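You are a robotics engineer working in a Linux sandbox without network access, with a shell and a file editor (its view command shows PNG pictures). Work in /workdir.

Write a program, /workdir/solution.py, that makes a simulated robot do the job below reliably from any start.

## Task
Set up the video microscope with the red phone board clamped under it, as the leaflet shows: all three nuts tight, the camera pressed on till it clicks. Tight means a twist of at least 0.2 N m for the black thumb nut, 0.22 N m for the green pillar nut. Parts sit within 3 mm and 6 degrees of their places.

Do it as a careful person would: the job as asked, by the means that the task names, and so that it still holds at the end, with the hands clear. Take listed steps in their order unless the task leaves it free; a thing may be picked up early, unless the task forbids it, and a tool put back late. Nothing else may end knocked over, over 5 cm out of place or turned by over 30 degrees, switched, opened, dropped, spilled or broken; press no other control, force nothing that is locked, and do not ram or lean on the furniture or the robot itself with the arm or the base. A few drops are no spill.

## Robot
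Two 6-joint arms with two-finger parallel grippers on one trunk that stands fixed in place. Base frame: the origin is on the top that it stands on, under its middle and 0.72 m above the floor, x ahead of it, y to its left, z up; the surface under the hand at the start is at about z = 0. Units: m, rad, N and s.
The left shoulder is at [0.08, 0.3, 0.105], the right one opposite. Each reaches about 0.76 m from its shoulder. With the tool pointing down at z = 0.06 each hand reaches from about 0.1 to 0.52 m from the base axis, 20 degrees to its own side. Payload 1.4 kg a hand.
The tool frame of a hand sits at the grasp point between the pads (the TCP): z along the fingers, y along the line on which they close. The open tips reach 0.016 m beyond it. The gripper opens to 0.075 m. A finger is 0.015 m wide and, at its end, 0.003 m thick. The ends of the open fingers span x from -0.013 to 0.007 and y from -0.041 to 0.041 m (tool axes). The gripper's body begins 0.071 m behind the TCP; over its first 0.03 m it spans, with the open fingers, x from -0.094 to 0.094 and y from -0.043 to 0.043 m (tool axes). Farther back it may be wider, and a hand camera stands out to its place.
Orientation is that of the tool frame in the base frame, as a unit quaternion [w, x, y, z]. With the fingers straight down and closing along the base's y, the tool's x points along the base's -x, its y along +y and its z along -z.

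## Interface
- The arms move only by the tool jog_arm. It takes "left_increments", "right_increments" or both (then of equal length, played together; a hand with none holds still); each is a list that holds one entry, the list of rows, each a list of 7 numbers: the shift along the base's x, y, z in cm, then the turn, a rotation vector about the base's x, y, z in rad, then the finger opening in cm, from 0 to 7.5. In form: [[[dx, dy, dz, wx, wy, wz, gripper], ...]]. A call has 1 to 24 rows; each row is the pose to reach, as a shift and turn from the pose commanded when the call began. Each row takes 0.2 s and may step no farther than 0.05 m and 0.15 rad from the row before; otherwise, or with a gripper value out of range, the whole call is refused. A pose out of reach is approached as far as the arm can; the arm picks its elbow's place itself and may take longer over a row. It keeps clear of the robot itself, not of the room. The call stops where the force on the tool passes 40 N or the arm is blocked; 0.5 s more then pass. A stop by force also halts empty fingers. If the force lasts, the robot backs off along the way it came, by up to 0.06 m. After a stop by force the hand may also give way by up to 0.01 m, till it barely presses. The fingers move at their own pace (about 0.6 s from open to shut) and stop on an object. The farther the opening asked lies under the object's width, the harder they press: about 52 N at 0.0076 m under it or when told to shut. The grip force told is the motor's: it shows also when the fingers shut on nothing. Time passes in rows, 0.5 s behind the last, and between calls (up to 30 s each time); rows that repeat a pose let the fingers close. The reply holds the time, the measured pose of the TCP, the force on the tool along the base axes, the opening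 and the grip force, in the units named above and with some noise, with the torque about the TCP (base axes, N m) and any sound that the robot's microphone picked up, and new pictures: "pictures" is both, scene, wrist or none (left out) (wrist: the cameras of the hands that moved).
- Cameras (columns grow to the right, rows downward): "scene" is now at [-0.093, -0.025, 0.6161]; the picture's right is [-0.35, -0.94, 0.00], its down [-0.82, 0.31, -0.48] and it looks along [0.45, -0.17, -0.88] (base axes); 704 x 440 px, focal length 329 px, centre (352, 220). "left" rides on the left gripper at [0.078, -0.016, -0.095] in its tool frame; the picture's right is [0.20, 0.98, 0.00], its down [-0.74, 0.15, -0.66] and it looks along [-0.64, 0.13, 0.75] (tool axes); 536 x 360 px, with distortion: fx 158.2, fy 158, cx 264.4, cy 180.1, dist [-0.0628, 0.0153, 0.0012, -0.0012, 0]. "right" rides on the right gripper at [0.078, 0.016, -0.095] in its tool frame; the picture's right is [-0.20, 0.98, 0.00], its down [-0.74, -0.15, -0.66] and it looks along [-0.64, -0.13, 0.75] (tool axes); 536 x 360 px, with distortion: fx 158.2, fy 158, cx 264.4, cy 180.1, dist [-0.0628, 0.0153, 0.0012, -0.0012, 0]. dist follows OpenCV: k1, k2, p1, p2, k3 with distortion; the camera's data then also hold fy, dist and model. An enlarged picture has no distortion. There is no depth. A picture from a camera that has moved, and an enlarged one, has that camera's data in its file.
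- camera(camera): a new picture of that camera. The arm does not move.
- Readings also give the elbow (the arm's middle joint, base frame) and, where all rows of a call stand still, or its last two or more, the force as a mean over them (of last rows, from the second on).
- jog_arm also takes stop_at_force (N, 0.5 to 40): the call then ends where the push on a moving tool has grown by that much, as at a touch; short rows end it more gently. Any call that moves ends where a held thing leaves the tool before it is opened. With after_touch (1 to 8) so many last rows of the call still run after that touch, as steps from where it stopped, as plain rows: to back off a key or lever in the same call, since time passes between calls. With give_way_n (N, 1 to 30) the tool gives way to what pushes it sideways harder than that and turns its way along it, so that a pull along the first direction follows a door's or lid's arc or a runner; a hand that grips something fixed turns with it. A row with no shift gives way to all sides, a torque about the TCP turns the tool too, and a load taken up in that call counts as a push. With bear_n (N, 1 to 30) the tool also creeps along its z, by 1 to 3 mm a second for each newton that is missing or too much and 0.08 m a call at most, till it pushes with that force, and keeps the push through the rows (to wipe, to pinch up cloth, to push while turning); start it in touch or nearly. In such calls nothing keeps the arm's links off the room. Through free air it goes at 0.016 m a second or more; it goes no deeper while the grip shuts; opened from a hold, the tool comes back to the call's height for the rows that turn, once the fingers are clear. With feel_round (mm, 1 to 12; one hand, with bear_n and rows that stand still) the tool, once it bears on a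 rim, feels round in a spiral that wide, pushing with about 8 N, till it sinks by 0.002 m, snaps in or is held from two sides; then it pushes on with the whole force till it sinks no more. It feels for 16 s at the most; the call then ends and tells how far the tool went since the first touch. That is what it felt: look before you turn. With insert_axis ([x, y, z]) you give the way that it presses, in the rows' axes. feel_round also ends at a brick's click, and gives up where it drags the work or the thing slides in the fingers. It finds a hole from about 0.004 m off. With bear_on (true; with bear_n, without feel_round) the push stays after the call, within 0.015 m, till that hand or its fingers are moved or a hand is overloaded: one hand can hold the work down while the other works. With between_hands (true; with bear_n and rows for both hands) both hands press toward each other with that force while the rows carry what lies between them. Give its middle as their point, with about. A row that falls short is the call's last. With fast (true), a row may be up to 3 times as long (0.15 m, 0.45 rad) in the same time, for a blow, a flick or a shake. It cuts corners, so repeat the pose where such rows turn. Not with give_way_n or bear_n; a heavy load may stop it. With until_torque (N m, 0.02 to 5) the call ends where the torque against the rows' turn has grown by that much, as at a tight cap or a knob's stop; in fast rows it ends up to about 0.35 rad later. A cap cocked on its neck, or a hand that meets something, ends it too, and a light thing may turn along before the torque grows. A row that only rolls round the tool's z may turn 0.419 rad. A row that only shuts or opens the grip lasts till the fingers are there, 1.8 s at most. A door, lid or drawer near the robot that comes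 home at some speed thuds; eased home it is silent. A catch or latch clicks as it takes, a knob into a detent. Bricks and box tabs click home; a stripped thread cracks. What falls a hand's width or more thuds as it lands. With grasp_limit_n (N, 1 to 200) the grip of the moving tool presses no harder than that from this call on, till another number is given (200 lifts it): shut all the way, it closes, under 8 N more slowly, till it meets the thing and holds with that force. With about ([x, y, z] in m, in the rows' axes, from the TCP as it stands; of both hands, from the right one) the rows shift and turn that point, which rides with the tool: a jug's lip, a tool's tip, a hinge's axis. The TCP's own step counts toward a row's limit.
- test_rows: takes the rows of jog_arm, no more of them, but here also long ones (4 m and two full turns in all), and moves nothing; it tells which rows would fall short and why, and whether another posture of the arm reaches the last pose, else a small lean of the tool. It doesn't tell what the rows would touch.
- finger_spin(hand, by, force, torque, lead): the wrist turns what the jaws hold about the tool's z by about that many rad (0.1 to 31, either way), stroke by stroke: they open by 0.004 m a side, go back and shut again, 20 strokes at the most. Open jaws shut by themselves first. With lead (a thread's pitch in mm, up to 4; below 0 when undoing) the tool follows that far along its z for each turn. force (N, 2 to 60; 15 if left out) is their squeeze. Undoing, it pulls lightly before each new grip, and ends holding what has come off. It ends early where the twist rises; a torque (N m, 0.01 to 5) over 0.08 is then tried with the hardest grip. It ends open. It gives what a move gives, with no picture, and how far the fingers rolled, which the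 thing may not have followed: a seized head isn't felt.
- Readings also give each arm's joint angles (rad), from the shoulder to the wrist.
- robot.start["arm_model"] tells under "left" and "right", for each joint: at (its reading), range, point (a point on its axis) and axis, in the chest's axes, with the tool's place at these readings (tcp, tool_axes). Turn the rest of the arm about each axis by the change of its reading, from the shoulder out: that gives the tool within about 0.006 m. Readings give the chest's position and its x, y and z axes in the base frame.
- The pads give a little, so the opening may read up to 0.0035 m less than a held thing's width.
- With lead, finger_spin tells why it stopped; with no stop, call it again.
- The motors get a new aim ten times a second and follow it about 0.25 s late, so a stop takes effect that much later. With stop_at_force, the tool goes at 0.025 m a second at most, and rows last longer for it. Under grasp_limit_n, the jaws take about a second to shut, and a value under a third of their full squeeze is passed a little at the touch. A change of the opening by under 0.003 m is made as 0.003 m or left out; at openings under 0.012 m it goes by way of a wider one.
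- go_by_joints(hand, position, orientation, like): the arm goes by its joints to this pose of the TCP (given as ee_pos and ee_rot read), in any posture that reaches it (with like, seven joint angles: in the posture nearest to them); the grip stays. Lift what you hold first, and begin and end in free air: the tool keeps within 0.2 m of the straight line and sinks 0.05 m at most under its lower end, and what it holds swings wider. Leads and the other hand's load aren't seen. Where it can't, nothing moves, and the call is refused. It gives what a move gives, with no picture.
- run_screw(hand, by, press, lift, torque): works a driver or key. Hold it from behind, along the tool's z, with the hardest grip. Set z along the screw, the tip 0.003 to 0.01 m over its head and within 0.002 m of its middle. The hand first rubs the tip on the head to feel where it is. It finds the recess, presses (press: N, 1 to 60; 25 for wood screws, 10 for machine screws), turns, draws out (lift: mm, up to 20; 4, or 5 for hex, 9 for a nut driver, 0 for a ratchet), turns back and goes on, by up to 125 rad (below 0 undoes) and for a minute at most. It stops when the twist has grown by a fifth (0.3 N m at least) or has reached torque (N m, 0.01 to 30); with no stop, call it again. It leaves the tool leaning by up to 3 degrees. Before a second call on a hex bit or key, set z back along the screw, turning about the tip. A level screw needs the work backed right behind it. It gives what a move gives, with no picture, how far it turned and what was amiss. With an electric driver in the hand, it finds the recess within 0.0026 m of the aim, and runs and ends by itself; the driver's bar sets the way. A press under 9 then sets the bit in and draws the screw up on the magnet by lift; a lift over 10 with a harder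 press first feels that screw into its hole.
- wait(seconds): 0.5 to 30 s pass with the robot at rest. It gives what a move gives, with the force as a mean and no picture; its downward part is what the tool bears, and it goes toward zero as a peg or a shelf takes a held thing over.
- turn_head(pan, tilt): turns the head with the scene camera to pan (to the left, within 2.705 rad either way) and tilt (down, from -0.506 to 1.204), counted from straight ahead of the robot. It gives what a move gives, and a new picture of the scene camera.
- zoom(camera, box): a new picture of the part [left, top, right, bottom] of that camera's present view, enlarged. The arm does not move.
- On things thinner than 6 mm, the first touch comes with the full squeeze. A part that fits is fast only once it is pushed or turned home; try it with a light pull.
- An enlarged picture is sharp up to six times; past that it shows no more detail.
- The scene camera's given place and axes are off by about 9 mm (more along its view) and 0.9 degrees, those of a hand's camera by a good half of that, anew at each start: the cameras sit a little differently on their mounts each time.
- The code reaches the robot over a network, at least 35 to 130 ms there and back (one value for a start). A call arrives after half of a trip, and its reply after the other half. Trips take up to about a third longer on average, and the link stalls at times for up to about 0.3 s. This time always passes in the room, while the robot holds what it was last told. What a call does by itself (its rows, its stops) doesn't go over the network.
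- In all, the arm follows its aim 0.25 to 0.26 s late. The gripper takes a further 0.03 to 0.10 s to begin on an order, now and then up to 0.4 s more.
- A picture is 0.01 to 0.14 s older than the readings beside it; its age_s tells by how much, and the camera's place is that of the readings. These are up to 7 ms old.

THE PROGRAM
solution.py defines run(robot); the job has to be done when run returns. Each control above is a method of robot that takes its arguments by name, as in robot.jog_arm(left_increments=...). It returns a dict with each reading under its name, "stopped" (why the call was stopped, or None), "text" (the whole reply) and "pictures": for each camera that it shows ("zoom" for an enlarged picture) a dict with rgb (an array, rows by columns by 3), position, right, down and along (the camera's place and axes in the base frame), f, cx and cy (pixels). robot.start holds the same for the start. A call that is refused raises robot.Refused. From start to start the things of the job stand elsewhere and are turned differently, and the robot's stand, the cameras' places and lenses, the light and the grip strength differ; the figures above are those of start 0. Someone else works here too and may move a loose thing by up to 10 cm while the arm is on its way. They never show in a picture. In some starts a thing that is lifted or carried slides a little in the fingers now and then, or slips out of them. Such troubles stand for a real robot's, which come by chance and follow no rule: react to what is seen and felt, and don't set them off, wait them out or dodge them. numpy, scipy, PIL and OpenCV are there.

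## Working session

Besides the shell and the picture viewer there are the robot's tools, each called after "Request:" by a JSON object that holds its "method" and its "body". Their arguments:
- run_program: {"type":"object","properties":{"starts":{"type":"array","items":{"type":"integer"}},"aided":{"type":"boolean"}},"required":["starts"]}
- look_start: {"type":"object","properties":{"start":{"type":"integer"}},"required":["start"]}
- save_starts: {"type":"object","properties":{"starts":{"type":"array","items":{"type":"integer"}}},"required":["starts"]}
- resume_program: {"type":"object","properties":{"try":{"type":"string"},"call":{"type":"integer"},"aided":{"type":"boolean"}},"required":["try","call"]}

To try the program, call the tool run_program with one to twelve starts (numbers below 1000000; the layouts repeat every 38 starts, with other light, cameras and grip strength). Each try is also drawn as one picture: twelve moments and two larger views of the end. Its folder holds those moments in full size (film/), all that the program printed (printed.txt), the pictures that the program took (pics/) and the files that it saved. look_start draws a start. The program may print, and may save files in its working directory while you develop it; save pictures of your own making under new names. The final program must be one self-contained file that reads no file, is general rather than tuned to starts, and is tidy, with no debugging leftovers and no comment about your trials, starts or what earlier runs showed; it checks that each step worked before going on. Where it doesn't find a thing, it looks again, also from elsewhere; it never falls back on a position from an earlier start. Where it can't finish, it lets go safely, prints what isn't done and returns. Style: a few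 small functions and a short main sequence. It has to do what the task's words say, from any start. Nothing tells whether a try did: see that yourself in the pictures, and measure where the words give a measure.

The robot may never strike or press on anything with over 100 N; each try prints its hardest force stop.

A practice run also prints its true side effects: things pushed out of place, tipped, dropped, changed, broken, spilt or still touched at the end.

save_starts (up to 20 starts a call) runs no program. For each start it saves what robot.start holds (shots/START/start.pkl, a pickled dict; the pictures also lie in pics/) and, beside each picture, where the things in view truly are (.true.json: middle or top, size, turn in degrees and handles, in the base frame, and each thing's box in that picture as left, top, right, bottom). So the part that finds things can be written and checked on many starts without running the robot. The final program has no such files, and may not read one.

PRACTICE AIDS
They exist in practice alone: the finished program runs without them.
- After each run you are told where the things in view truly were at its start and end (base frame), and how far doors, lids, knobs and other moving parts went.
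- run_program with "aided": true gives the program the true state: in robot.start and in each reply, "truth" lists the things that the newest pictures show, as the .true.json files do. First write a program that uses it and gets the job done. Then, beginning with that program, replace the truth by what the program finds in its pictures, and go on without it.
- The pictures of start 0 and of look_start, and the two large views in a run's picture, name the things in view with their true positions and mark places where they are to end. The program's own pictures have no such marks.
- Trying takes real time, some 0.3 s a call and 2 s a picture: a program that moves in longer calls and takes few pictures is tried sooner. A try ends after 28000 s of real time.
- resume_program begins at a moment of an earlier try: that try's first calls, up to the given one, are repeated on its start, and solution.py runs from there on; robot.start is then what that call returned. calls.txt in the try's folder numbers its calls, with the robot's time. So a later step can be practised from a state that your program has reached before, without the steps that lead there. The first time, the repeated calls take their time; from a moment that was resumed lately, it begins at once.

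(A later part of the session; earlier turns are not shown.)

```bash
cd /workdir; cat dev/src/60_bench.py dev/src/70_plan.py
```

```text
# ---------------------------------------------------------------- the bench: things, looking and finding a way

ROUND = 24                                        # the symmetry given to round things
ON_TABLE = spread((25, 25, 0.1), (0.001, 0.001, 0.2))
MODEL_ERROR = spread(0.12, 0.003)
GIRTH = np.repeat([74.0, 97.5], [8, 4])           # the robot keeps its arms apart as if their spines were this thick


class Thing(Frame):
    """Something with a shape. It lies at height rest till it is moved, and looks the same after each 1/symmetry turn."""

    def __init__(self, belief, name, shape, symmetry=1, rest=0.0):
        super().__init__(belief, None, pose(), spread(0, 0))
        self.name, self.shape, self.symmetry, self.rest = name, shape, symmetry, rest
        self.found = self.mapped = self.dropped = self.seated = False

    @property
    def middle(self):
        return apply(self.T, self.shape.middle)

    @property
    def corners(self):
        return apply(self.T, self.shape.corners)

    @property
    def upright(self):
        return self.T[2, 2] > 0.7

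    def lose(self):
        self.attach(None)
        self.found, self.dropped, self.rest = False, True, 0.0

    def turns(self):
        return [pose(R=rz(2 * PI * k / self.symmetry)) for k in range(self.symmetry)]

    def lies(self):
        """The ways in which it may lie on the table: upright or, if it is round or square and has fallen, on its side."""
        lies = [pose((0, 0, self.rest)), pose((0, 0, self.shape.hi[0]), ry(PI / 2))]
        return lies if self.dropped and self.symmetry >= 4 and self.shape.hi[2] > 10 else lies[:1]


class Clutter:
    """How far points are from whatever else stands about: all that could lie behind pixels which don't show bare mat."""
    CELL, CORNER, COUNT = 10.0, np.array([-400.0, -1100.0, 0.0]), (140, 220, 72)

    def __init__(self, surveys):
        floor = np.stack(np.meshgrid(*map(np.arange, self.COUNT[:2]), 0, indexing='ij'), -1)[:, :, 0] * self.CELL + self.CORNER
        free, mat = np.zeros((*floor.shape[:2], 30), bool), np.zeros(floor.shape[:2], bool)
        for survey in surveys:
            survey.camera.recall(survey.view)
            bare = cv2.morphologyEx(survey.mat.astype(np.uint8), cv2.MORPH_OPEN, np.ones((7, 7))) > 0
            clear = cv2.morphologyEx((bare | survey.covered).astype(np.uint8), cv2.MORPH_CLOSE, np.ones((5, 5))) > 0
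            for level in reversed(range(free.shape[2])):
                pixels = survey.view.project(floor + UP * level * self.CELL)
                inside = survey.view.inside(pixels)
                free[..., level] |= inside & (survey.lookup(clear, pixels) | survey.lookup(survey.robot, pixels) & (floor[..., 0] < 150))
            mat |= inside & survey.lookup(bare, pixels)
        labels, _ = ndimage.label(ndimage.binary_opening(mat))
        rows = np.argwhere(labels == np.bincount(labels[labels > 0]).argmax())
        table = cv2.fillConvexPoly(np.zeros(mat.shape, np.uint8), cv2.convexHull(np.r_[rows, rows * (0, 1)][:, ::-1].astype(np.int32)), 1)
        height = np.where(free.any(2), np.minimum((free.argmax(2) + 1) // 2, 8), self.COUNT[2])
        height[floor[..., 0] < 20] = 0
        tall, rows = ndimage.median_filter(height, 2) == self.COUNT[2], np.arange(self.COUNT[0])[:, None]
        behind = rows - np.maximum.accumulate(np.where(~tall & (table > 0), rows, -99))
        height = np.where(tall & (behind < 15), 2 * behind + 2, height)                 # the leaflets lean back
        self.set_heights(ndimage.median_filter(np.where(table, height, self.COUNT[2]), 2))

    def set_heights(self, height):
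        self.height, self.room = height, np.full(self.COUNT, np.inf, np.float32)
        for level in np.unique(height[height > 0]):
            aside, above = ndimage.distance_transform_edt(height < level), np.maximum(np.arange(self.COUNT[2]) - level + 1, 0)
            self.room = np.minimum(self.room, self.CELL * np.hypot(aside[..., None], above, dtype=np.float32))

    def distance(self, points):
        return ndimage.map_coordinates(self.room, ((points - self.CORNER) / self.CELL).T, order=1, mode='nearest')


class Bench:
    def __init__(self, robot):
        self.robot, self.belief = robot, Belief()
        self.arms = [Arm(robot, self.belief, hand) for hand in SIDE]
        self.arms[1].other, self.arms[0].other = self.arms
        self.head = Head(robot, self.belief)
        self.plan = None
        self.things, self.surveys, self.clutter, self.chance = [], [], None, np.random.default_rng(0)
        self.jaws, self.stand = Thing(self.belief, 'fingers', None), self.add(Thing(self.belief, 'stand', STAND))

    def add(self, thing):
        self.things.append(thing)
        return thing

    @property
    def parts(self):
        return [thing for thing in self.things if isinstance(thing, Part)]

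    def scene(self, *without):
        return [(thing.shape, thing.T) for thing in self.things if thing.found and thing not in without]

    def robot_bodies(self):
        return [body for arm in self.arms for body in arm.bodies(arm.q)] + [MAST]

    def see(self, view, camera, thing, slack=None, least=0.45, others=None):
        """Fits the thing to the view and learns from that; tells whether it is there.

        slack tells which frames may have slipped, and how far; it is emptied when the view shows that they have.
        """
        view.T = camera.T
        if others is None:
            arm = camera.parent
            others = self.scene(thing) + (self.robot_bodies() if camera is self.head else arm.bodies(arm.q)[:1] + arm.other.bodies(arm.other.q))
        doubt = thing.doubt(camera) + MODEL_ERROR
        fit = locate(view, thing.shape, thing.T, doubt, others)
        if slack:
            known, enough = self.belief.P.copy(), max(0.5 * fit.count, 35 + 0.6 * thing.shape.radius)
            for frame, cov in slack.items():
                frame.loosen(cov)
            wide = thing.doubt(camera) + MODEL_ERROR
            if fit.score < 0.85:
                far = locate(view, thing.shape, thing.T, wide, others)
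                fit = far if far.score > max(fit.score + 0.15, 0.6) and far.count > enough else fit
            surprise = gap(thing.T, fit.T)
            if fit.score < 0.6 or fit.count <= enough or surprise @ (np.linalg.inv(doubt) - np.linalg.inv(wide)) @ surprise < 14:
                self.belief.P = known
            else:
                slack.clear()
        return fit.count >= 12 and fit.score >= least and self.learn(camera, thing, fit)

    def learn(self, camera, thing, fit):
        """Takes in a fit, allowing for a model that is a little off, most of all in the distance that its size tells."""
        carry, sight = lever(fit.T[:3, 3] - fit.middle), np.r_[fit.middle - camera.T[:3, 3], 0, 0, 0] * 0.2 / thing.shape.radius
        soften = np.linalg.inv(np.eye(6) + fit.info @ (carry @ MODEL_ERROR @ carry.T + np.outer(sight, sight)))
        self.belief.observe(thing.slope(camera), soften @ fit.info, soften @ (fit.pull + fit.info @ gap(thing.T, fit.T)))
        return True

    def look(self, camera, things, slack=None, points=None):
        """Takes one picture of the things and gives those that it shows. The slack goes for the first and the last."""
        points = np.concatenate([thing.corners for thing in things]) if points is None else points
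        if not camera.face(points):
            return []
        view = camera.zoom(points, 16.0 if slack else 8.0)
        return [thing for thing in things if self.see(view, camera, thing, slack if thing in (things[0], things[-1]) else None)]

    def look_round(self, arm, things, slack, points=None):
        """Looks from both hands and from the head. If one of them finds a slip, those before it look again."""
        cameras, shown = [arm.camera, arm.other.camera, self.head], []
        for k, camera in enumerate(cameras):
            unused = bool(slack)
            shown += self.look(camera, things, slack, points)
            if unused and not slack:
                cameras += cameras[:k]
        return shown

    def clearance(self, arm, path, opening, load=None, without=(), beside=(PARKED,)):
        """The least room round the arm, and round a load (points in the tool frame), at each of these joint angles.

        beside lists the joint angles that the other arm takes meanwhile.
        """
        balls = np.array([arm.balls(q, opening) for q in path])
        if load is not None:
            balls = np.concatenate([balls, [np.c_[apply(arm.tool(q), load), np.zeros(len(load))] for q in path]], 1)
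        radius = balls[..., 3] + np.minimum(0.3 * balls[..., 3], 5)
        room = np.minimum(balls[..., 2] + 6, self.clutter.distance(balls[..., :3].reshape(-1, 3)).reshape(radius.shape) + 6) - radius
        own = [(FOOT_ZONE, arm.foot), (FOOT, arm.foot), MAST]
        others = [(FOOT_ZONE, arm.other.foot), (COLUMN_ZONE, arm.other.foot), *(body for q in beside for body in arm.other.bodies(q))]
        for bodies, extra in ((self.scene(*without), 0), (own, 4), (others, 7)):
            for shape, T in bodies:
                local = apply(inv(T), balls[..., :3])
                near = ((local > shape.lo - radius[..., None] - 40) & (local < shape.hi + radius[..., None] + 40)).all(-1)
                room[near] = np.minimum(room[near], shape.distance(local[near]) - radius[near] - extra)
        for k, q in enumerate(path):
            upper = apply(inv(arm.mount.T @ pose(links(q)[0], rz(q[0]) @ ry(q[1]))), balls[k, 8:, :3])
            room[k, 8:] = np.minimum(room[k, 8:], UPPER_LINK.distance(upper) - radius[k, 8:] - 6)
        apart = cdist(np.concatenate([arm.spine(q) for q in path]), np.concatenate([arm.other.spine(q) for q in beside]))
        apart = apart - np.tile(GIRTH, len(path))[:, None] - np.tile(GIRTH, len(beside))
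        return np.minimum(room.min(1), 2 * apart.reshape(len(path), -1).min(1)).clip(max=40)

    def travel(self, arm, q, opening=None):
        """Takes the arm to those joint angles, with the other one out of the way. The fingers only move in free air."""
        self.park(arm.other)
        if opening not in (None, arm.opening):
            self.swing(arm, Route(self, arm, arm.target).climb(arm.target)[-1])
            arm.grip(opening)
        self.swing(arm, q)

    def park(self, arm):
        if np.abs(arm.q - PARKED).max() > 0.15:
            self.swing(arm, PARKED)

    def swing(self, arm, q):
        for _ in range(3):
            try:
                return arm.swing(*Route(self, arm, q).find())
            except Stopped as stop:
                print(f'The {arm.hand} arm was held up: {stop}')
        raise Trouble(f'the {arm.hand} arm does not get through')


class Route:
    """The search for a way along which an arm, with what it holds, can swing to a goal."""

    def __init__(self, bench, arm, goal):
        self.bench, self.arm, self.ends = bench, arm, [arm.target, goal]
        self.load = None if arm.held is None else apply(arm.held.local, arm.held.shape.sketch)
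        self.chance, self.checked, self.ample = bench.chance, {}, 22
        self.tight = self.room(self.ends) - 2

    def room(self, path):
        arm = self.arm
        room = self.bench.clearance(arm, path, arm.width if arm.held else max(arm.width, arm.opening), self.load, [arm.held], [arm.other.q])
        return np.where([arm.nimble(q) for q in path], room, np.minimum(room, 0))

    def tips(self, path):
        return np.array([self.arm.tool(q)[:3, 3] for q in path])

    def free(self, path):
        """Where there is room enough; near its ends the way may be as tight as they are."""
        away = np.linalg.norm(self.tips(path)[:, None] - self.tips(self.ends), axis=2)
        return self.room(path) > np.minimum((self.tight + self.ample / 150 * away).min(1), self.ample)

    def climb(self, q):
        """Short steps from q toward ever more room."""
        steps = []
        for _ in range(10):
            tries = q + joint_moves(q, unit(self.chance.normal(size=(40, 6)) + (0, 0, 1, 0, 0, 0)) * 22 / LEVERAGE, 30.0)
            room = self.room(tries)
            q = tries[room.argmax()]
            steps.append(q)
            if room.max() > 34:
                break
        return steps

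    def shortest(self, nodes):
        """The shortest chain of nodes from the first to the second with all its links free, or None."""
        spots = np.c_[np.array(nodes) * (60, 60, 60, 60, 60, 40), self.tips(nodes)]
        cost = np.linalg.norm(spots[:, None] - spots, axis=2) ** 1.05 + 40
        while True:
            for (a, b), free in self.checked.items():
                cost[a, b] = cost[b, a] = cost[a, b] if free else np.inf
            before, chain = dijkstra(cost, indices=1, return_predecessors=True)[1], [0]
            if before[0] < 0 or len(self.checked) > 900:
                return None
            while chain[-1] != 1:
                chain.append(before[chain[-1]])
            for link in zip(chain, chain[1:]):
                if link not in self.checked:
                    self.checked[link] = self.free(joint_steps(nodes[link[0]], nodes[link[1]], 12.0, 0.1)).all()
                if not self.checked[link]:
                    break
            else:
                return [nodes[k] for k in chain[1:]]

    def find(self):
        nodes = list(self.ends)
        for attempt, self.ample in enumerate((22, 22, 22, 15, 15, 10, 10)):
            stops, self.checked = [], {link: free for link, free in self.checked.items() if free or attempt not in (3, 5)}
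            for end in self.ends:
                steps = self.climb(end)
                tucked = np.r_[steps[-1][0], -0.45, 1.2, 1.2, 0, steps[-1][5]]
                stops += steps + [steps[-1] + share * (tucked - steps[-1]) - (0, rise, 0, 0, 0, 0) + self.chance.normal(0, 0.1 * attempt, 6)
                                  for share in (0, 0.2, 0.45, 0.9) for rise in (0, 0.15, 0.35) if share or rise]
            nodes += [q for q, free in zip(stops, self.free(stops)) if free]
            way = self.shortest(nodes)
            if way:
                return way
        raise Trouble('there is no clear way for the arm')


# ---------------------------------------------------------------- choosing a hand and a grasp

TILTS = np.radians([-60, -50, -40, -30, -20, -10, 0, 10, 20, 30, 40, 45, 50, 55, 60, 70])
SIDE_TILTS = np.radians([40, 45, 50, 55, 60, 70, 80, 90, 100, 115, 130, 140])          # for a part that lies on its side
PAD = np.array([(x, 0, z) for x in np.linspace(-7, 7, 8) for z in np.linspace(-8, TIP, 17)])
STANDOFF = 32.0                                   # how far the hand stays back before and after a grasp


@dataclass(frozen=True)
class Pinch:
    """Where a part can be held: between faces that far apart across a level direction, with the tips down to low."""
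    width: float
    low: float
    high: float
    across: float = 0.0
    at: tuple = (0.0, 0.0)
    cost: float = 0.0
    squeeze: float = FULL_SQUEEZE

    def tool(self, side, tilt):
< truncated lines 288-363 >
...   seat_turn: np.ndarray = None                  # and on its seat
    drop: float = 0.0                             # how far above the seat the hand has to let go
    sweep: float = 0.0                            # how far it can turn a nut clockwise from there
    stopover: np.ndarray = None                   # where on the table the part is to go instead

    @property
    def approach(self):
        """The tool's pose in the part's frame before the fingers close."""
        pivot = pose((*self.pinch.at, self.grasp[2, 3]))
        return pivot @ pose(R=rot(np.multiply(self.skew, self.plumb))) @ inv(pivot) @ self.grasp

    @property
    def opening(self):
        return min(self.pinch.width + 13 + 50 * abs(self.skew), WIDE_OPEN)

    @property
    def goal(self):
        return self.part.seat.T @ self.seat_turn

    def headroom(self, ups):
        """How far the open hand stays over the table when the part touches it with that direction of its own upward."""
        balls = hand_balls(round(self.opening), -16 * SIDE[self.arm.hand])
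        lowest = np.inner(ups, apply(self.grasp, balls[:, :3])) - balls[:, 3] - np.minimum(0.3 * balls[:, 3], 5)
        return lowest.min(-1) + 7 - np.inner(ups, self.part.shape.corners).min(-1)

    def like(self, other):
        return self.arm is other.arm and self.pinch is other.pinch and norm(gap(self.grasp, other.grasp)[3:]) < 0.2


def backed(T, distance):
    return T @ pose((0, 0, -distance))


def strain(bench, arm, poses, opening, without=()):
    """A cost for taking the tool through these poses; infinite if it can't be done."""
    path = [arm.solve(T) for T in poses]
    if any(q is None for q in path):
        return np.inf
    room = bench.clearance(arm, [arm.joints(lifted(T, 2.0)) if T[2, 3] < 60 else q for T, q in zip(poses, path)], opening, without=without).min()
    leeway, stretch = min(arm.leeway(q) for q in path), min(q[2] for q in path)
    if room < 0.5:
        return np.inf
    return max(0, 1 - room / 6) + max(0, 1 - leeway / 0.15) + max(0, 0.9 - stretch) + 0.2 * abs(path[0][4]) + 0.05 * abs(path[0][5])


def in_sight(arm, q, points, bodies):
    """Which of the points these bodies do not hide from the hand's camera at those joint angles."""
    eye = (arm.tool(q) @ arm.camera.local)[:3, 3]
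    return cast(bodies, eye, unit(points - eye))[0] > np.linalg.norm(points - eye, axis=1) - 1


def hidden(bench, plan, q, T):
    """Whether other things hide most of the part, at that pose, from the hand's camera at those joint angles."""
    return in_sight(plan.arm, q, apply(T, plan.part.shape.sketch), bench.scene(plan.part)).mean() < 0.45


def pick_cost(bench, plan, T, without=()):
    """A cost for taking the part from that pose, or for setting it down there."""
    arm, tool = plan.arm, T @ plan.approach
    cost = strain(bench, arm, [tool, backed(tool, STANDOFF / 2), backed(tool, STANDOFF), lifted(tool, STANDOFF)], plan.opening, without)
    return cost + 2.0 * (cost < np.inf and hidden(bench, plan, arm.joints(backed(tool, STANDOFF)), T))


def seat_cost(bench, plan, T):
    """A cost for setting the part down at T from above, and the height at which it has to be let go."""
    seat, tool, opening = plan.part.seat, lifted(T @ plan.grasp, max(-plan.pinch.low, 0)), plan.pinch.width + 8
    hover = [plan.arm.eased(lifted(tool, height), T[:3, 3] + UP * height) for height in (seat.entry + 6, seat.entry + 14)]
    entering = strain(bench, plan.arm, [lifted(tool, seat.snug + 4), *hover], opening, [plan.part])
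    for drop in np.arange(0, seat.let_go + 0.1, 12) if entering < np.inf else ():
        low = lifted(tool, drop)
        cost = strain(bench, plan.arm, [low, backed(low, STANDOFF), lifted(tool, (drop + seat.entry) / 2)], opening, [plan.part])
        if cost < np.inf:
            return max(entering, cost) + 0.012 * drop, drop
    return np.inf, 0.0


def cheapest(plans):
    return sorted((plan for plan in plans if plan.cost < np.inf), key=lambda plan: plan.cost)


def grasps(bench, part, tilts=TILTS):
    """Ways to hold the part; upright ones are liked better, and those that went wrong before less."""
    plans = [Plan(part, arm, pinch, pinch.tool(side, tilt), pinch.cost + (0.5 * tilt if tilt > 0 else -2 * tilt))
             for arm, pinch, side, tilt in product(bench.arms, part.pinches, (1, -1)[:1 + part.symmetry % 2], tilts)]
    return cheapest(replace(plan, cost=plan.cost + 0.6 * sum(map(plan.like, part.failed))) for plan in plans)


def seatings(bench, part):
    """All ways to hold the part that let a hand set it on its seat."""
    plans = grasps(bench, part)
    for plan in plans:
        costs, drops = np.array([seat_cost(bench, plan, part.seat.T @ turn) for turn in part.turns()]).T
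        best, cost = costs.argmin(), costs.min()
        if part.seat.twist:
            cost, best, steps = min((costs[np.arange(k - n, k + 1)].mean() + 4 / n, k, n) for k in range(ROUND) for n in range(2, 9))
            plan.sweep = steps * 2 * PI / ROUND
        plan.seat_turn, plan.drop = part.turns()[best], drops[best]
        plan.cost += cost
    return cheapest(plans)


def picks(bench, plans, count=1, without=()):
    """The best few of these plans for their part as it lies."""
    best = []
    for plan in plans:
        if len(best) == count and plan.cost > best[-1].cost:
            break
        part, ways = plan.part, []
        turns = part.turns()
        if not part.upright and part.symmetry == 4:
            turns += [pose((0, 0, part.shape.hi[2]), rx(PI)) @ turn for turn in turns]
        for skew in (0, 0.25, -0.25, 0.45, -0.45)[:1 if part.symmetry == ROUND and part.upright else 3 if part.rest else 5]:
            if not ways:
                skewed = [replace(plan, skew=skew, plumb=(part.T @ turn)[2, :3], pick_turn=turn, cost=plan.cost + 6 * abs(skew)) for turn in turns]
                ways = cheapest(replace(way, cost=way.cost + pick_cost(bench, way, part.T @ way.pick_turn, without)) for way in skewed)
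        best = cheapest(best + ways[:1])[:count]
    return best


@contextmanager
def foreseen(bench, part):
    """The bench as it will be when the part's turn has come."""
    earlier = {other: (other.parent, other.local, other.found) for other in bench.parts[:bench.parts.index(part)] if not other.seated}
    for other in earlier:
        other.parent, other.local, other.found = other.seat.host, other.seat.local, True
    yield
    for other, state in earlier.items():
        other.parent, other.local, other.found = state


def free_spots(bench, part, lie=np.eye(4)):
    """Poses for the part, lying so, on open table, the handiest first."""
    grid = np.stack(np.meshgrid(np.arange(0, 640, 10), np.arange(-600, 600, 10), 10.0, indexing='ij'), -1).reshape(-1, 3)
    fixed = bench.scene(part) + [(FOOT_ZONE, arm.foot) for arm in bench.arms] + [MAST]
    room = np.min([bench.clutter.distance(grid)] + [shape.distance(apply(inv(T), grid)) for shape, T in fixed], 0).reshape(64, 120)
    places, spots = grid[(np.abs(grid[:, 0] - 320) < 200) & (np.abs(grid[:, 1]) < 480)] * (1, 1, 0), []
    for turn in np.arange(0, 2 * PI / (part.symmetry if lie[2, 2] > 0.7 else 1) - 0.01, PI / 6):
        T = pose(R=rz(turn)) @ pose(-apply(lie, part.shape.middle) * (1, 1, 0)) @ lie
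        cells = np.round((places[:, None] + apply(T, part.shape.sketch) - grid[0]) / 10).astype(int)
        least = room[cells[..., 0], cells[..., 1]].min(1)
        merit = np.where(least > 17, np.minimum(least, 50) - 0.06 * np.linalg.norm(places - (280, 0, 0), axis=1), -np.inf)
        for _ in range(16):
            best = merit.argmax()
            spots.append((merit[best], pose(places[best]) @ T))
            merit[np.linalg.norm(places - places[best], axis=1) < 70] = -np.inf
    return [T for merit, T in sorted(spots, key=lambda spot: -spot[0]) if merit > -np.inf]


def setting_down(bench, plans, T):
    """The best of these plans for setting their part down at T."""
    part = plans[0].part
    ways = [replace(plan, skew=0, seat_turn=turn) for plan in plans for turn in part.turns()[::max(part.symmetry // 8, 1)]]
    cost, k = min((way.cost + pick_cost(bench, way, T @ way.seat_turn, [part]), k) for k, way in enumerate(ways))
    return replace(ways[k], cost=cost, skew=plans[k * len(plans) // len(ways)].skew, stopover=T)


def first_holds(bench, part):
    """Each hand's best few ways to take the part as it lies."""
    holds = grasps(bench, part, TILTS if part.upright else SIDE_TILTS)
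    return cheapest(way for arm in bench.arms for way in picks(bench, [plan for plan in holds if plan.arm is arm], 6))


def best_stopover(bench, firsts, spots, onward, most=np.inf):
    """One of the first plans, made to end at the spot from which the onward plans cost least, and less than most."""
    part, best = firsts[0].part, None
    with foreseen(bench, part):
        costs = [min(setting_down(bench, onward, T).cost if onward else 9, 9) + k / len(spots) / 2 for k, T in enumerate(spots)]
    for k in np.argsort(costs):
        if costs[k] < most and norm(gap(part.T, spots[k]) * (1, 1, 1, 100, 100, 100 / part.symmetry)) > 40:
            first = setting_down(bench, firsts, spots[k])
            if costs[k] + first.cost / 3 < most:
                most, best = costs[k] + first.cost / 3, first
    return best


def stopover(bench, part, most=np.inf):
    """A plan to stand the part in a place from which it can be seated for less than most, or else in any handy place.

    A part on its side that no hand can stand up is first laid down turned another way.
    """
    firsts = first_holds(bench, part)
    if not firsts:
        return None
    with foreseen(bench, part):
        plans = [plan for plan in seatings(bench, part) if plan.headroom(UP) > 0]
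    onward = [plan for arm in bench.arms for plan in [p for p in plans if p.arm is arm][:4]]
    best = best_stopover(bench, firsts, free_spots(bench, part), onward, most)
    if best or part.upright or most < np.inf:
        return best
    return best_stopover(bench, firsts, free_spots(bench, part, part.lies()[-1]), grasps(bench, part, SIDE_TILTS[1:4:2]), 9)


def hindrances(bench, part):
    """The fewest loose parts that have to go before a hand can get at this one."""
    others = [other for other in bench.parts if other.found and not other.seated and other is not part and other.shape is not BOARD]
    others = sorted((other for other in others if norm(other.middle - part.middle) < 300), key=lambda other: -other.shape.radius)
    for other in list(others):
        if picks(bench, grasps(bench, part), without=[o for o in others if o is not other]):
            others.remove(other)
    return others if picks(bench, grasps(bench, part), without=others) else []


def way_out(bench, part, depth=2):
    """A plan to move the part aside or, if it is hemmed in, one that is in its way."""
    plan = None if part.shape is BOARD else stopover(bench, part)
    for other in hindrances(bench, part) if depth and not plan else ():
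        plan = plan or way_out(bench, other, depth - 1)
    return plan


def shut_in(bench, part):
    """Whether the part will be much harder to get at when its turn has come than it is now."""
    now = picks(bench, grasps(bench, part))
    with foreseen(bench, part):
        then = picks(bench, grasps(bench, part))
    return bool(now) and (not then or then[0].cost > now[0].cost + 0.6)


def choose(bench, part):
    """The next move toward getting the part onto its seat."""
    for later in bench.parts[bench.parts.index(part) + 1:] if part.shape is BRACKET else ():
        if later.found and not later.in_reach:
            later.in_reach = True
            if shut_in(bench, later) and (plan := stopover(bench, later)):
                return plan
    plans = seatings(bench, part)
    if not plans:
        raise Hopeless(f'no hand can reach the place of the {part.name}')
    if part.loose and part.engaged:
        return replace(plans[0], pick_turn=pose(R=rz(yaw_of(plans[0].goal) - yaw_of(part.T))))
    for direct in picks(bench, plans, without=[part.seat.host] * (part.shape is BOARD)):
        awkward = direct.cost > plans[0].cost + 1.6 and part.shape is not BOARD
        return awkward and stopover(bench, part, direct.cost - 1.0) or direct
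    if plan := way_out(bench, part):
        return plan
    raise Hopeless(f'no hand can take the {part.name} as it lies')


def add_kit(bench):
    """Enters the parts, in the order of the leaflet."""
    def part(name, shape, symmetry, pinches, host, place, entry, snug=None, turn=0.0, rest=0.0, **fastening):
        seat = Seat(host, pose(place, rz(turn)), entry, snug or entry, **fastening)
        return bench.add(Part(bench.belief, name, shape, symmetry, pinches, seat, rest))

    def on_pillar(name, shape, symmetry, pinches, z):
        return part(name, shape, symmetry, pinches, stand, (PILLAR_X, 0, z), PILLAR_TOP - z, 173 - z, let_go=max(155 - z, 0))

    def by_ring(width, high):
        return [Pinch(width, 2, high, across, (-PILLAR_X, 0), 1.2) for across in np.radians([45, 67, 90, 113, 135])]

    stand = bench.stand
    cradle = part('teal cradle', CRADLE, 2, [Pinch(56, 0.6, 5, 0, (0, y), abs(y) / 18, 6) for y in (0, 32, -32)], stand, (0, 0, 16.5), 4.5)
    part('red phone board', BOARD, 1, [Pinch(40, -3.2, 1.7)], cradle, (0, 0, 5), 2, rest=8)
    sides = ('left', STUD_Y, 0), ('right', -STUD_Y, PI)
    for side, y, turn in sides:
        part(f'{side} gold clamp', CLAMP, 1, [Pinch(20, 1, 8), Pinch(49, 2, 8, PI / 2, (0, -0.5), 0.3)], stand, (0, y, 22.6), STUD_TOP - 22.6, turn=turn)
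    for side, y, _ in sides:
        part(f'{side} thumb nut', THUMB_NUT, ROUND, [Pinch(26.2, 5, 15)], stand, (0, y, 30.4), 13.2, thread=6.5, twist=0.2)
    on_pillar('long spacer', LONG_SPACER, 4, [Pinch(30, 37, 55), Pinch(30, 10, 55)], 16)
    on_pillar('ring lamp', LAMP, 1, [Pinch(30, 4, 22, PI / 2), *by_ring(58, 16)], 71.4)
    on_pillar('orange spacer', SHORT_SPACER, 4, [Pinch(30, 3, 20), Pinch(30, 10, 20, cost=0.6)], 93.5)
    focus = on_pillar('focus arm', FOCUS_ARM, 1, [Pinch(30, 22, 40, PI / 2, (3, 0)), *by_ring(52, 18)], 113.5)
    bracket = on_pillar('monitor bracket', BRACKET, 1, [Pinch(30, 2, 24), Pinch(30, 12, 24, cost=0.5),
                                                         *[Pinch(20.8, 2, 24, 0, (0, -y), y / 120) for y in (45, 85)]], 153.8)
    part('washer', WASHER, ROUND, [Pinch(32, 0.4, 5)], stand, (PILLAR_X, 0, 177.8), PILLAR_TOP - 177.8)
    part('green nut', PILLAR_NUT, ROUND, [Pinch(34.2, 5, 15)], stand, (PILLAR_X, 0, 181), 14, thread=7.5, twist=0.22)
    lens = part('zoom lens', LENS, ROUND, [Pinch(44, 44, 66)], focus, (-PILLAR_X, 0, -17), 35)
    part('blue camera', CAMERA, ROUND, [Pinch(44, 8, 36), Pinch(44, 22, 36, cost=0.6)], lens, (0, 0, 75.5), 10.5, click=True)
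    part('monitor', MONITOR, 1, [Pinch(14, low, 78, 0, (0, y), 0.004 * abs(y)) for low in (55, 24) for y in (0, 35, -35)],
         bracket, (0, -84.3, 6), 18, rest=4, let_go=8)
```

```bash
cd /workdir; sed -n 15,100p dev/src/70_plan.py
```

```text
    across: float = 0.0
    at: tuple = (0.0, 0.0)
    cost: float = 0.0
    squeeze: float = FULL_SQUEEZE

    def tool(self, side, tilt):
        """The tool's pose in the part's frame; its fingers lean by tilt about the line on which they close."""
        R = rz(self.across + side * PI / 2) @ ry(PI - tilt)
        pad = PAD @ R.T
        bottom = pad[:, 2].min()
        middle = pad[pad[:, 2] - bottom < self.high - self.low].mean(0)
        return pose((self.at[0] - middle[0], self.at[1] - middle[1], self.low - bottom), R)


@dataclass
class Seat:
    """Where a part belongs on a host.

    The part meets its guide entry mm higher, fits it closely from snug mm and may be let go below let_go mm.
    A nut meets its thread at thread mm and needs that twist in N m.
    """
    host: Thing
    local: np.ndarray
    entry: float
    snug: float
    let_go: float = 0.0
    thread: float = 0.0
    twist: float = 0.0
    click: bool = False

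    @property
    def T(self):
        return self.host.T @ self.local

    def allow_for_play(self):
        """A host that sits on a long guide itself may have rocked on it."""
        if self.host.shape not in (STAND, CRADLE):
            self.host.loosen(spread((0.15, 0.15, 0.5), 0.015))


class Part(Thing):
    def __init__(self, belief, name, shape, symmetry, pinches, seat, rest=0.0):
        super().__init__(belief, name, shape, symmetry, rest)
        self.pinches, self.seat, self.loose = pinches, seat, bool(seat.twist or seat.click)
        self.failed, self.origin, self.in_reach = [], None, False

    @property
    def miss(self):
        """Its offset from its seat."""
        return self.T[:3, 3] - self.seat.T[:3, 3]

    @property
    def near_seat(self):
        return (self.seat.host.seated or self.seat.host.shape is STAND) and norm(self.miss[:2]) < 12 and self.miss[2] > -6 and self.upright

    @property
    def engaged(self):
        """Whether it is well on its guide."""
        return self.near_seat and self.miss[2] < self.seat.snug - 3.2

    @property
    def home(self):
        """Whether it is on its seat; what lies between low guides must not ride on them."""
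        miss, leniency = gap(self.seat.T, self.T), 0.4 * len(self.failed)
        if self.seat.snug > 6:
            return self.found and norm(miss[:3]) < 2.5 + leniency and norm(miss[3:]) < 0.08 + leniency / 30
        rise = (self.corners - apply(self.seat.T, self.shape.corners))[:, 2].max()
        return self.found and norm(miss[:3]) < 2.5 and norm(miss[3:]) < 0.08 and rise < 1.3 + leniency


@dataclass
class Plan:
    """One move of a part, from where it lies to its seat or to a stopover."""
    part: Part
    arm: Arm
    pinch: Pinch
    grasp: np.ndarray                             # the tool's pose in the part's frame
    cost: float
    skew: float = 0.0                             # by how much the closing fingers have to turn the part
    plumb: tuple = (0, 0, 1)                      # about this axis of its own
    pick_turn: np.ndarray = None                  # which of the part's like sides faces the hand, where it lies
    seat_turn: np.ndarray = None                  # and on its seat
    drop: float = 0.0                             # how far above the seat the hand has to let go
    sweep: float = 0.0                            # how far it can turn a nut clockwise from there
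    stopover: np.ndarray = None                   # where on the table the part is to go instead
```

```bash
cd /workdir; cat dev/src/80_survey.py dev/src/90_main.py
```

```text
# ---------------------------------------------------------------- getting to know the bench

SURE, DOUBTFUL = 0.42, 0.2                        # merits of a sighting


def rise(arm):
    """Takes a hand from where it starts up and back over its own foot."""
    (x, y, _), path, T = arm.T[:3, 3], [], arm.T
    for height, tilt in ((135, 0.05), (175, 0.2), (220, 0.38), (290, 0.65)):
        start, T = T, pose((x, y, height), ry(PI - tilt))
        path += arm.along(T, start=start)
    arm.send(path)
    arm.swing(PARKED)


def mark(thing, surveys):
    for survey in surveys:
        survey.camera.recall(survey.view)
        survey.explain(thing.shape, thing.T)


def sight(bench, thing, survey):
    """The best fit of the thing in a wide view, with its merit and the way it lies."""
    survey.camera.recall(survey.view)
    finds = [(*survey.find(thing, lie, bench.scene(thing) + survey.bodies), lie, survey) for lie in thing.lies()]
    return max(finds, key=lambda find: find[0])


def sunk(bench, thing, T):
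    """Whether the thing, at that pose, would be well inside another."""
    shape, level = thing.shape, np.abs(T[2, :3]) < 0.7
    inner = np.concatenate([shape.middle + (shape.points - shape.middle) * np.where(level, share, 1) for share in (0.3, 0.8)])
    return any(other.distance(apply(inv(U) @ T, inner)).min() < -0.5 for other, U in bench.scene(thing))


def repose(bench, thing, T, lie, eye):
    """Where on its line of sight a thing rests that was seen at T, and the doubt about that."""
    way = (eye - T[:3, 3]) / (eye - T[:3, 3])[2]
    level = levelled(pose(way * (lie[2, 3] - T[2, 3])) @ T, lie)
    aslant = norm(gap(level, T)[3:]) > 0.1
    if not (thing.dropped and (aslant or sunk(bench, thing, level))):
        return level, ON_TABLE
    T = pose(-way * apply(T, thing.shape.corners)[:, 2].min()) @ T if aslant else level
    while sunk(bench, thing, T):
        T = pose(way / 2) @ T
    return T, spread((25, 25, 1.5), (0.05, 0.05, 0.2))


def adopt(bench, thing, fit, lie, survey):
    """Takes the thing to be where the fit says; if it is new, it and its holder are entered in the first surveys."""
    survey.camera.recall(survey.view)
    thing.put(None, *repose(bench, thing, fit.T, lie, survey.view.T[:3, 3]))
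    thing.found = bench.learn(survey.camera, thing, fit)
    if not thing.mapped:
        for other in bench.surveys:
            other.camera.recall(other.view)
            if other is not survey and survey in bench.surveys:
                bench.see(other.view, other.camera, thing, least=0.6)
        thing.mapped = True
        mark(thing, bench.surveys)
        if thing.rest:
            holder = bench.add(Thing(bench.belief, 'holder', HOLDER if thing.shape is MONITOR else BLOCK, 2))
            holder.put(thing, lifted(thing.T, -thing.rest), spread(0.5, 0.005))
            holder.attach(None)
            holder.found = True
            mark(holder, bench.surveys)


def survey_table(bench):
    """Looks for the stand and all parts, the coloured and the large ones first, and maps what else stands about."""
    bench.surveys = [Survey(bench.head, bench.head.mosaic(pan, TABLE_GRID), bench.robot_bodies()) for pan in (0.5, -0.6)]
    for thing in sorted(bench.things, key=lambda t: (t is not bench.stand, np.ptp(t.shape.solids[0].colour) < 60, -t.shape.radius)):
        merit, *find = max((sight(bench, thing, survey) for survey in bench.surveys), key=lambda find: find[0])
        if merit > SURE:
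            adopt(bench, thing, *find)
    bench.clutter = Clutter(bench.surveys)


def see_fingers(bench, arm):
    """Learns how the hand's camera sits from a picture of the fingers."""
    jaws = bench.jaws
    jaws.shape = fingers(round(arm.width, 1))
    jaws.put(arm, arm.T, spread(0.1, 0.001))
    return bench.see(arm.camera.zoom(jaws.corners[jaws.shape.corners[:, 2] > -50]), arm.camera, jaws, least=0.35, others=[])


def outlooks(bench, arm, point, cost=norm, beside=(PARKED,)):
    """Joint angles, all in free air, at which the hand's camera has the point before it, sorted by a cost of the way from there to the camera."""
    choices = []
    for q in bench.chance.uniform((-1.7, -0.7, 0.6, -0.2, -0.9, -1.2), (1.7, 1.0, 2.2, 1.4, 0.9, 1.2), (12000, 6)):
        T = arm.tool(q)
        eye = T @ arm.camera.local
        x, y, z = apply(inv(eye), point)
        if 110 < T[2, 3] < 260 + 0.7 * point[2] and T[2, 2] < -0.4 and abs(x) < 0.7 * z and abs(y) < 0.45 * z and arm.nimble(q):
            choices.append((cost(eye[:3, 3] - point), q))
    choices = (q for _, q in sorted(choices, key=lambda choice: choice[0]) if (arm.balls(q, WIDE_OPEN) @ (0, 0, 1, -1)).min() > 92)
    return list(islice((q for q in choices if bench.clearance(arm, [q], WIDE_OPEN, beside=beside)[0] > 36), 40))


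def calibrate(bench):
    """Learns where the hands and cameras truly are, from unlike views of the stand and of the fingers."""
    bench.look(bench.head, [bench.stand])
    for arm in bench.arms:
        see_fingers(bench, arm)
        choices, visited = outlooks(bench, arm, bench.stand.middle), []
        for _ in choices[:4]:
            visited.append(max(choices, key=lambda q: min((norm(q - other) for other in visited), default=0)))
            bench.travel(arm, visited[-1])
            bench.look(arm.camera, [bench.stand])
            see_fingers(bench, arm)
    bench.clutter = Clutter(bench.surveys)


def peer(bench, interest):
    """A hand's view of the patch of table that is of most interest; what it shows is of no more interest after."""
    near = np.linalg.norm(TABLE_GRID[interest > 0, None] - TABLE_GRID[interest > 0], axis=2) < 70
    rows = np.flatnonzero(interest)[near[np.argmax(near @ interest[interest > 0])]]
    points, options = TABLE_GRID[rows] + 5 * UP, []
    for arm in bench.arms:
        for q in outlooks(bench, arm, points.mean(0)):
            shown = in_sight(arm, q, points, bench.scene() + arm.bodies(q)[:1])
            options.append((shown @ interest[rows] / (300 + norm(arm.tool(q)[:3, 3] - points.mean(0))), arm, q, shown))
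    interest[rows] /= 2
    if options:
        _, arm, q, shown = max(options, key=lambda option: option[0])
        interest[rows[shown]] = 0
        bench.travel(arm, q, WIDE_OPEN)
        yield Survey(arm.camera, arm.camera.zoom(points, 50), bench.robot_bodies())


def wide_views(bench, place, interest):
    """Ever more views of the table: round that place, all over, behind the arms, and into the places that stay of interest."""
    head, way = bench.head, place - bench.head.T[:3, 3]
    near = TABLE_GRID[np.linalg.norm((TABLE_GRID - place)[:, :2], axis=1) < 150]
    for arm in bench.arms:
        if len(near) and arm.T[2, 3] < 300:
            yield Survey(arm.camera, arm.camera.zoom(near), bench.robot_bodies())
        bench.park(arm)
    for pan, points in ((math.atan2(way[1], way[0]), near), (0.7, TABLE_GRID), (-0.8, TABLE_GRID)):
        yield Survey(head, head.mosaic(pan, points), bench.robot_bodies())
    for arm in bench.arms:
        behind = TABLE_GRID[(TABLE_GRID[:, 0] < 250) & (TABLE_GRID[:, 1] * SIDE[arm.hand] > 250)]
        for q in outlooks(bench, arm, np.array([300.0, 0, 0]))[:1]:
            bench.travel(arm, q)
            yield Survey(head, head.mosaic(1.1 * SIDE[arm.hand], behind), bench.robot_bodies())
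    for _ in range(10):
        if interest.any():
            yield from peer(bench, interest)


def clues(thing, survey, merit, fit):
    """How much each point of the table is worth a closer look: where the thing may show, or something else of its size does."""
    hints = list(zip(*survey.blots(thing.shape, 5.0)))
    hints += [(apply(fit.T, thing.shape.middle), 4 * merit)] if merit > DOUBTFUL else []
    return np.max([weight * (np.linalg.norm((TABLE_GRID - place)[:, :2], axis=1) < 30) for place, weight in hints + [(0, 0)]], 0)


def search(bench, thing):
    """Searches for a thing that was hidden, moved or dropped. What is hidden or doubtful gets a closer look."""
    place = thing.middle if thing.mapped else np.mean([other.middle for other in bench.things if other.found] or TABLE_GRID, 0)
    nearness = 1 / (1 + (np.linalg.norm((TABLE_GRID - place)[:, :2], axis=1) / (120 if thing.mapped else 400)) ** 2)
    nearness *= (bench.clutter.distance(TABLE_GRID + 100 * UP) > 15) & (TABLE_GRID[:, 0] > 0)
    vacant = np.min([shape.distance(apply(inv(T), TABLE_GRID + 3 * UP)) for shape, T in bench.scene() + bench.robot_bodies()], 0) > 8
    interest, hinted = nearness * vacant, np.zeros(len(TABLE_GRID))
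    for survey in wide_views(bench, place, interest):
        for other in bench.things:
            if other.found and other is not thing:
                mark(other, [survey])
        merit, fit, lie, _ = sight(bench, thing, survey)
        if merit > SURE:
            adopt(bench, thing, fit, lie, survey)
            bench.clutter = Clutter(bench.surveys)
            return True
        if survey.camera is bench.head:
            pixels = survey.view.project(TABLE_GRID)
            hinted = np.maximum(hinted, 8 * nearness * clues(thing, survey, merit, fit))
            interest[:] = np.maximum(interest * (~survey.view.inside(pixels) | survey.lookup(survey.covered | survey.robot, pixels)), hinted)
    return False


def find_again(bench, thing):
    """Searches twice at the most, the second time as for a thing that has fallen."""
    for _ in range(2):
        if search(bench, thing):
            return
        if thing.mapped:
            thing.lose()
    raise Hopeless(f'the {thing.name} is not to be found')


# ---------------------------------------------------------------- the job

def prepare(bench):
    """Finds the stand and the parts, and learns the errors of the arms and cameras."""
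    for arm in bench.arms:
        rise(arm)
    survey_table(bench)
    if not bench.stand.found:
        find_again(bench, bench.stand)
    calibrate(bench)
    for part in bench.parts:
        if not part.found:
            search(bench, part)


def deliver(bench, plan):
    """Brings the held part to its seat, fastens it and lets go."""
    part = plan.part
    if not (part.loose and part.engaged):
        lift(bench, plan)
        carry(bench, plan)
        if part.shape is BOARD:
            lay(bench, plan)
        else:
            enter(bench, plan)
            slide(bench, plan)
    if part.seat.twist:
        screw_down(plan)
    if part.seat.click:
        press_on(plan)
    let_go(plan, part.seat.host)
    check(bench, plan)
    if part.shape in (CRADLE, BOARD):
        nudge(bench, plan)
    if not part.seated:
        raise Trouble(f'the {part.name} does not sit right')


def advance(bench, part):
    """Takes the part to its seat or, if it lies badly for that, it or another to a handier place."""
    for thing in (bench.stand, *bench.parts):
        if not thing.found and (thing.mapped or thing in (bench.stand, part) or part.shape is BRACKET):
            find_again(bench, thing)
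    bench.plan = plan = choose(bench, part)
    fetch(bench, plan)
    if plan.stopover is None:
        deliver(bench, plan)
    else:
        lift(bench, plan)
        set_down(bench, plan)


def withdraw(bench, arm):
    """Raises an empty hand over the loose things, as far as there is room."""
    path, room = [], min(bench.clearance(arm, [arm.q], arm.width)[0], 10) - 1
    for rise in np.arange(10, 125 - arm.T[2, 3], 10):
        q = arm.solve(lifted(arm.aimed, rise))
        if q is None or bench.clearance(arm, [q], arm.width)[0] < room:
            break
        path.append(q)
    arm.send(path)


def recover(bench, plan):
    """Frees the hand after something went wrong."""
    part, arm = plan.part, plan.arm
    if arm.held and part.engaged and plan.stopover is None:
        plan.drop = max(part.miss[2], 0)
        let_go(plan, part.seat.host)
        check(bench, plan)
    elif arm.held:
        lift(bench, plan)
        spots = [part.origin] if part.shape is BOARD else free_spots(bench, part)
        set_down(bench, min((setting_down(bench, [plan], T) for T in spots), key=lambda way: way.cost))
    else:
        if arm.width < plan.pinch.width + 6:
            arm.grip(plan.opening)
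        if part.near_seat and plan.stopover is None:
            check(bench, plan)
        elif not part.found:
            withdraw(bench, arm)


def install(bench, part):
    """Brings one part to its seat, beginning anew whenever something goes wrong."""
    unfinished = None
    for _ in range(14):
        try:
            if unfinished:
                recover(bench, unfinished)
            bench.plan = unfinished = None
            if not part.seated:
                advance(bench, part)
        except Trouble as trouble:
            print(f'{trouble}; trying again')
            unfinished = bench.plan
            if unfinished:
                unfinished.part.failed.append(unfinished)
        if part.seated and not unfinished:
            return
    raise Hopeless(f'the {part.name} could not be put in its place')


def finish(bench):
    """Lays down what is still held and takes both hands clear."""
    for arm in bench.arms:
        try:
            if arm.held:
                recover(bench, bench.plan)
            bench.park(arm)
        except Trouble as trouble:
            print(f'The {arm.hand} hand is not clear: {trouble}')


def run(robot):
    bench = Bench(robot)
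    add_kit(bench)
    try:
        prepare(bench)
        for part in bench.parts:
            install(bench, part)
    except (Trouble, Hopeless) as trouble:
        print(f'Stopped: {trouble}. Not in place:', ', '.join(part.name for part in bench.parts if not part.seated))
    finish(bench)
```

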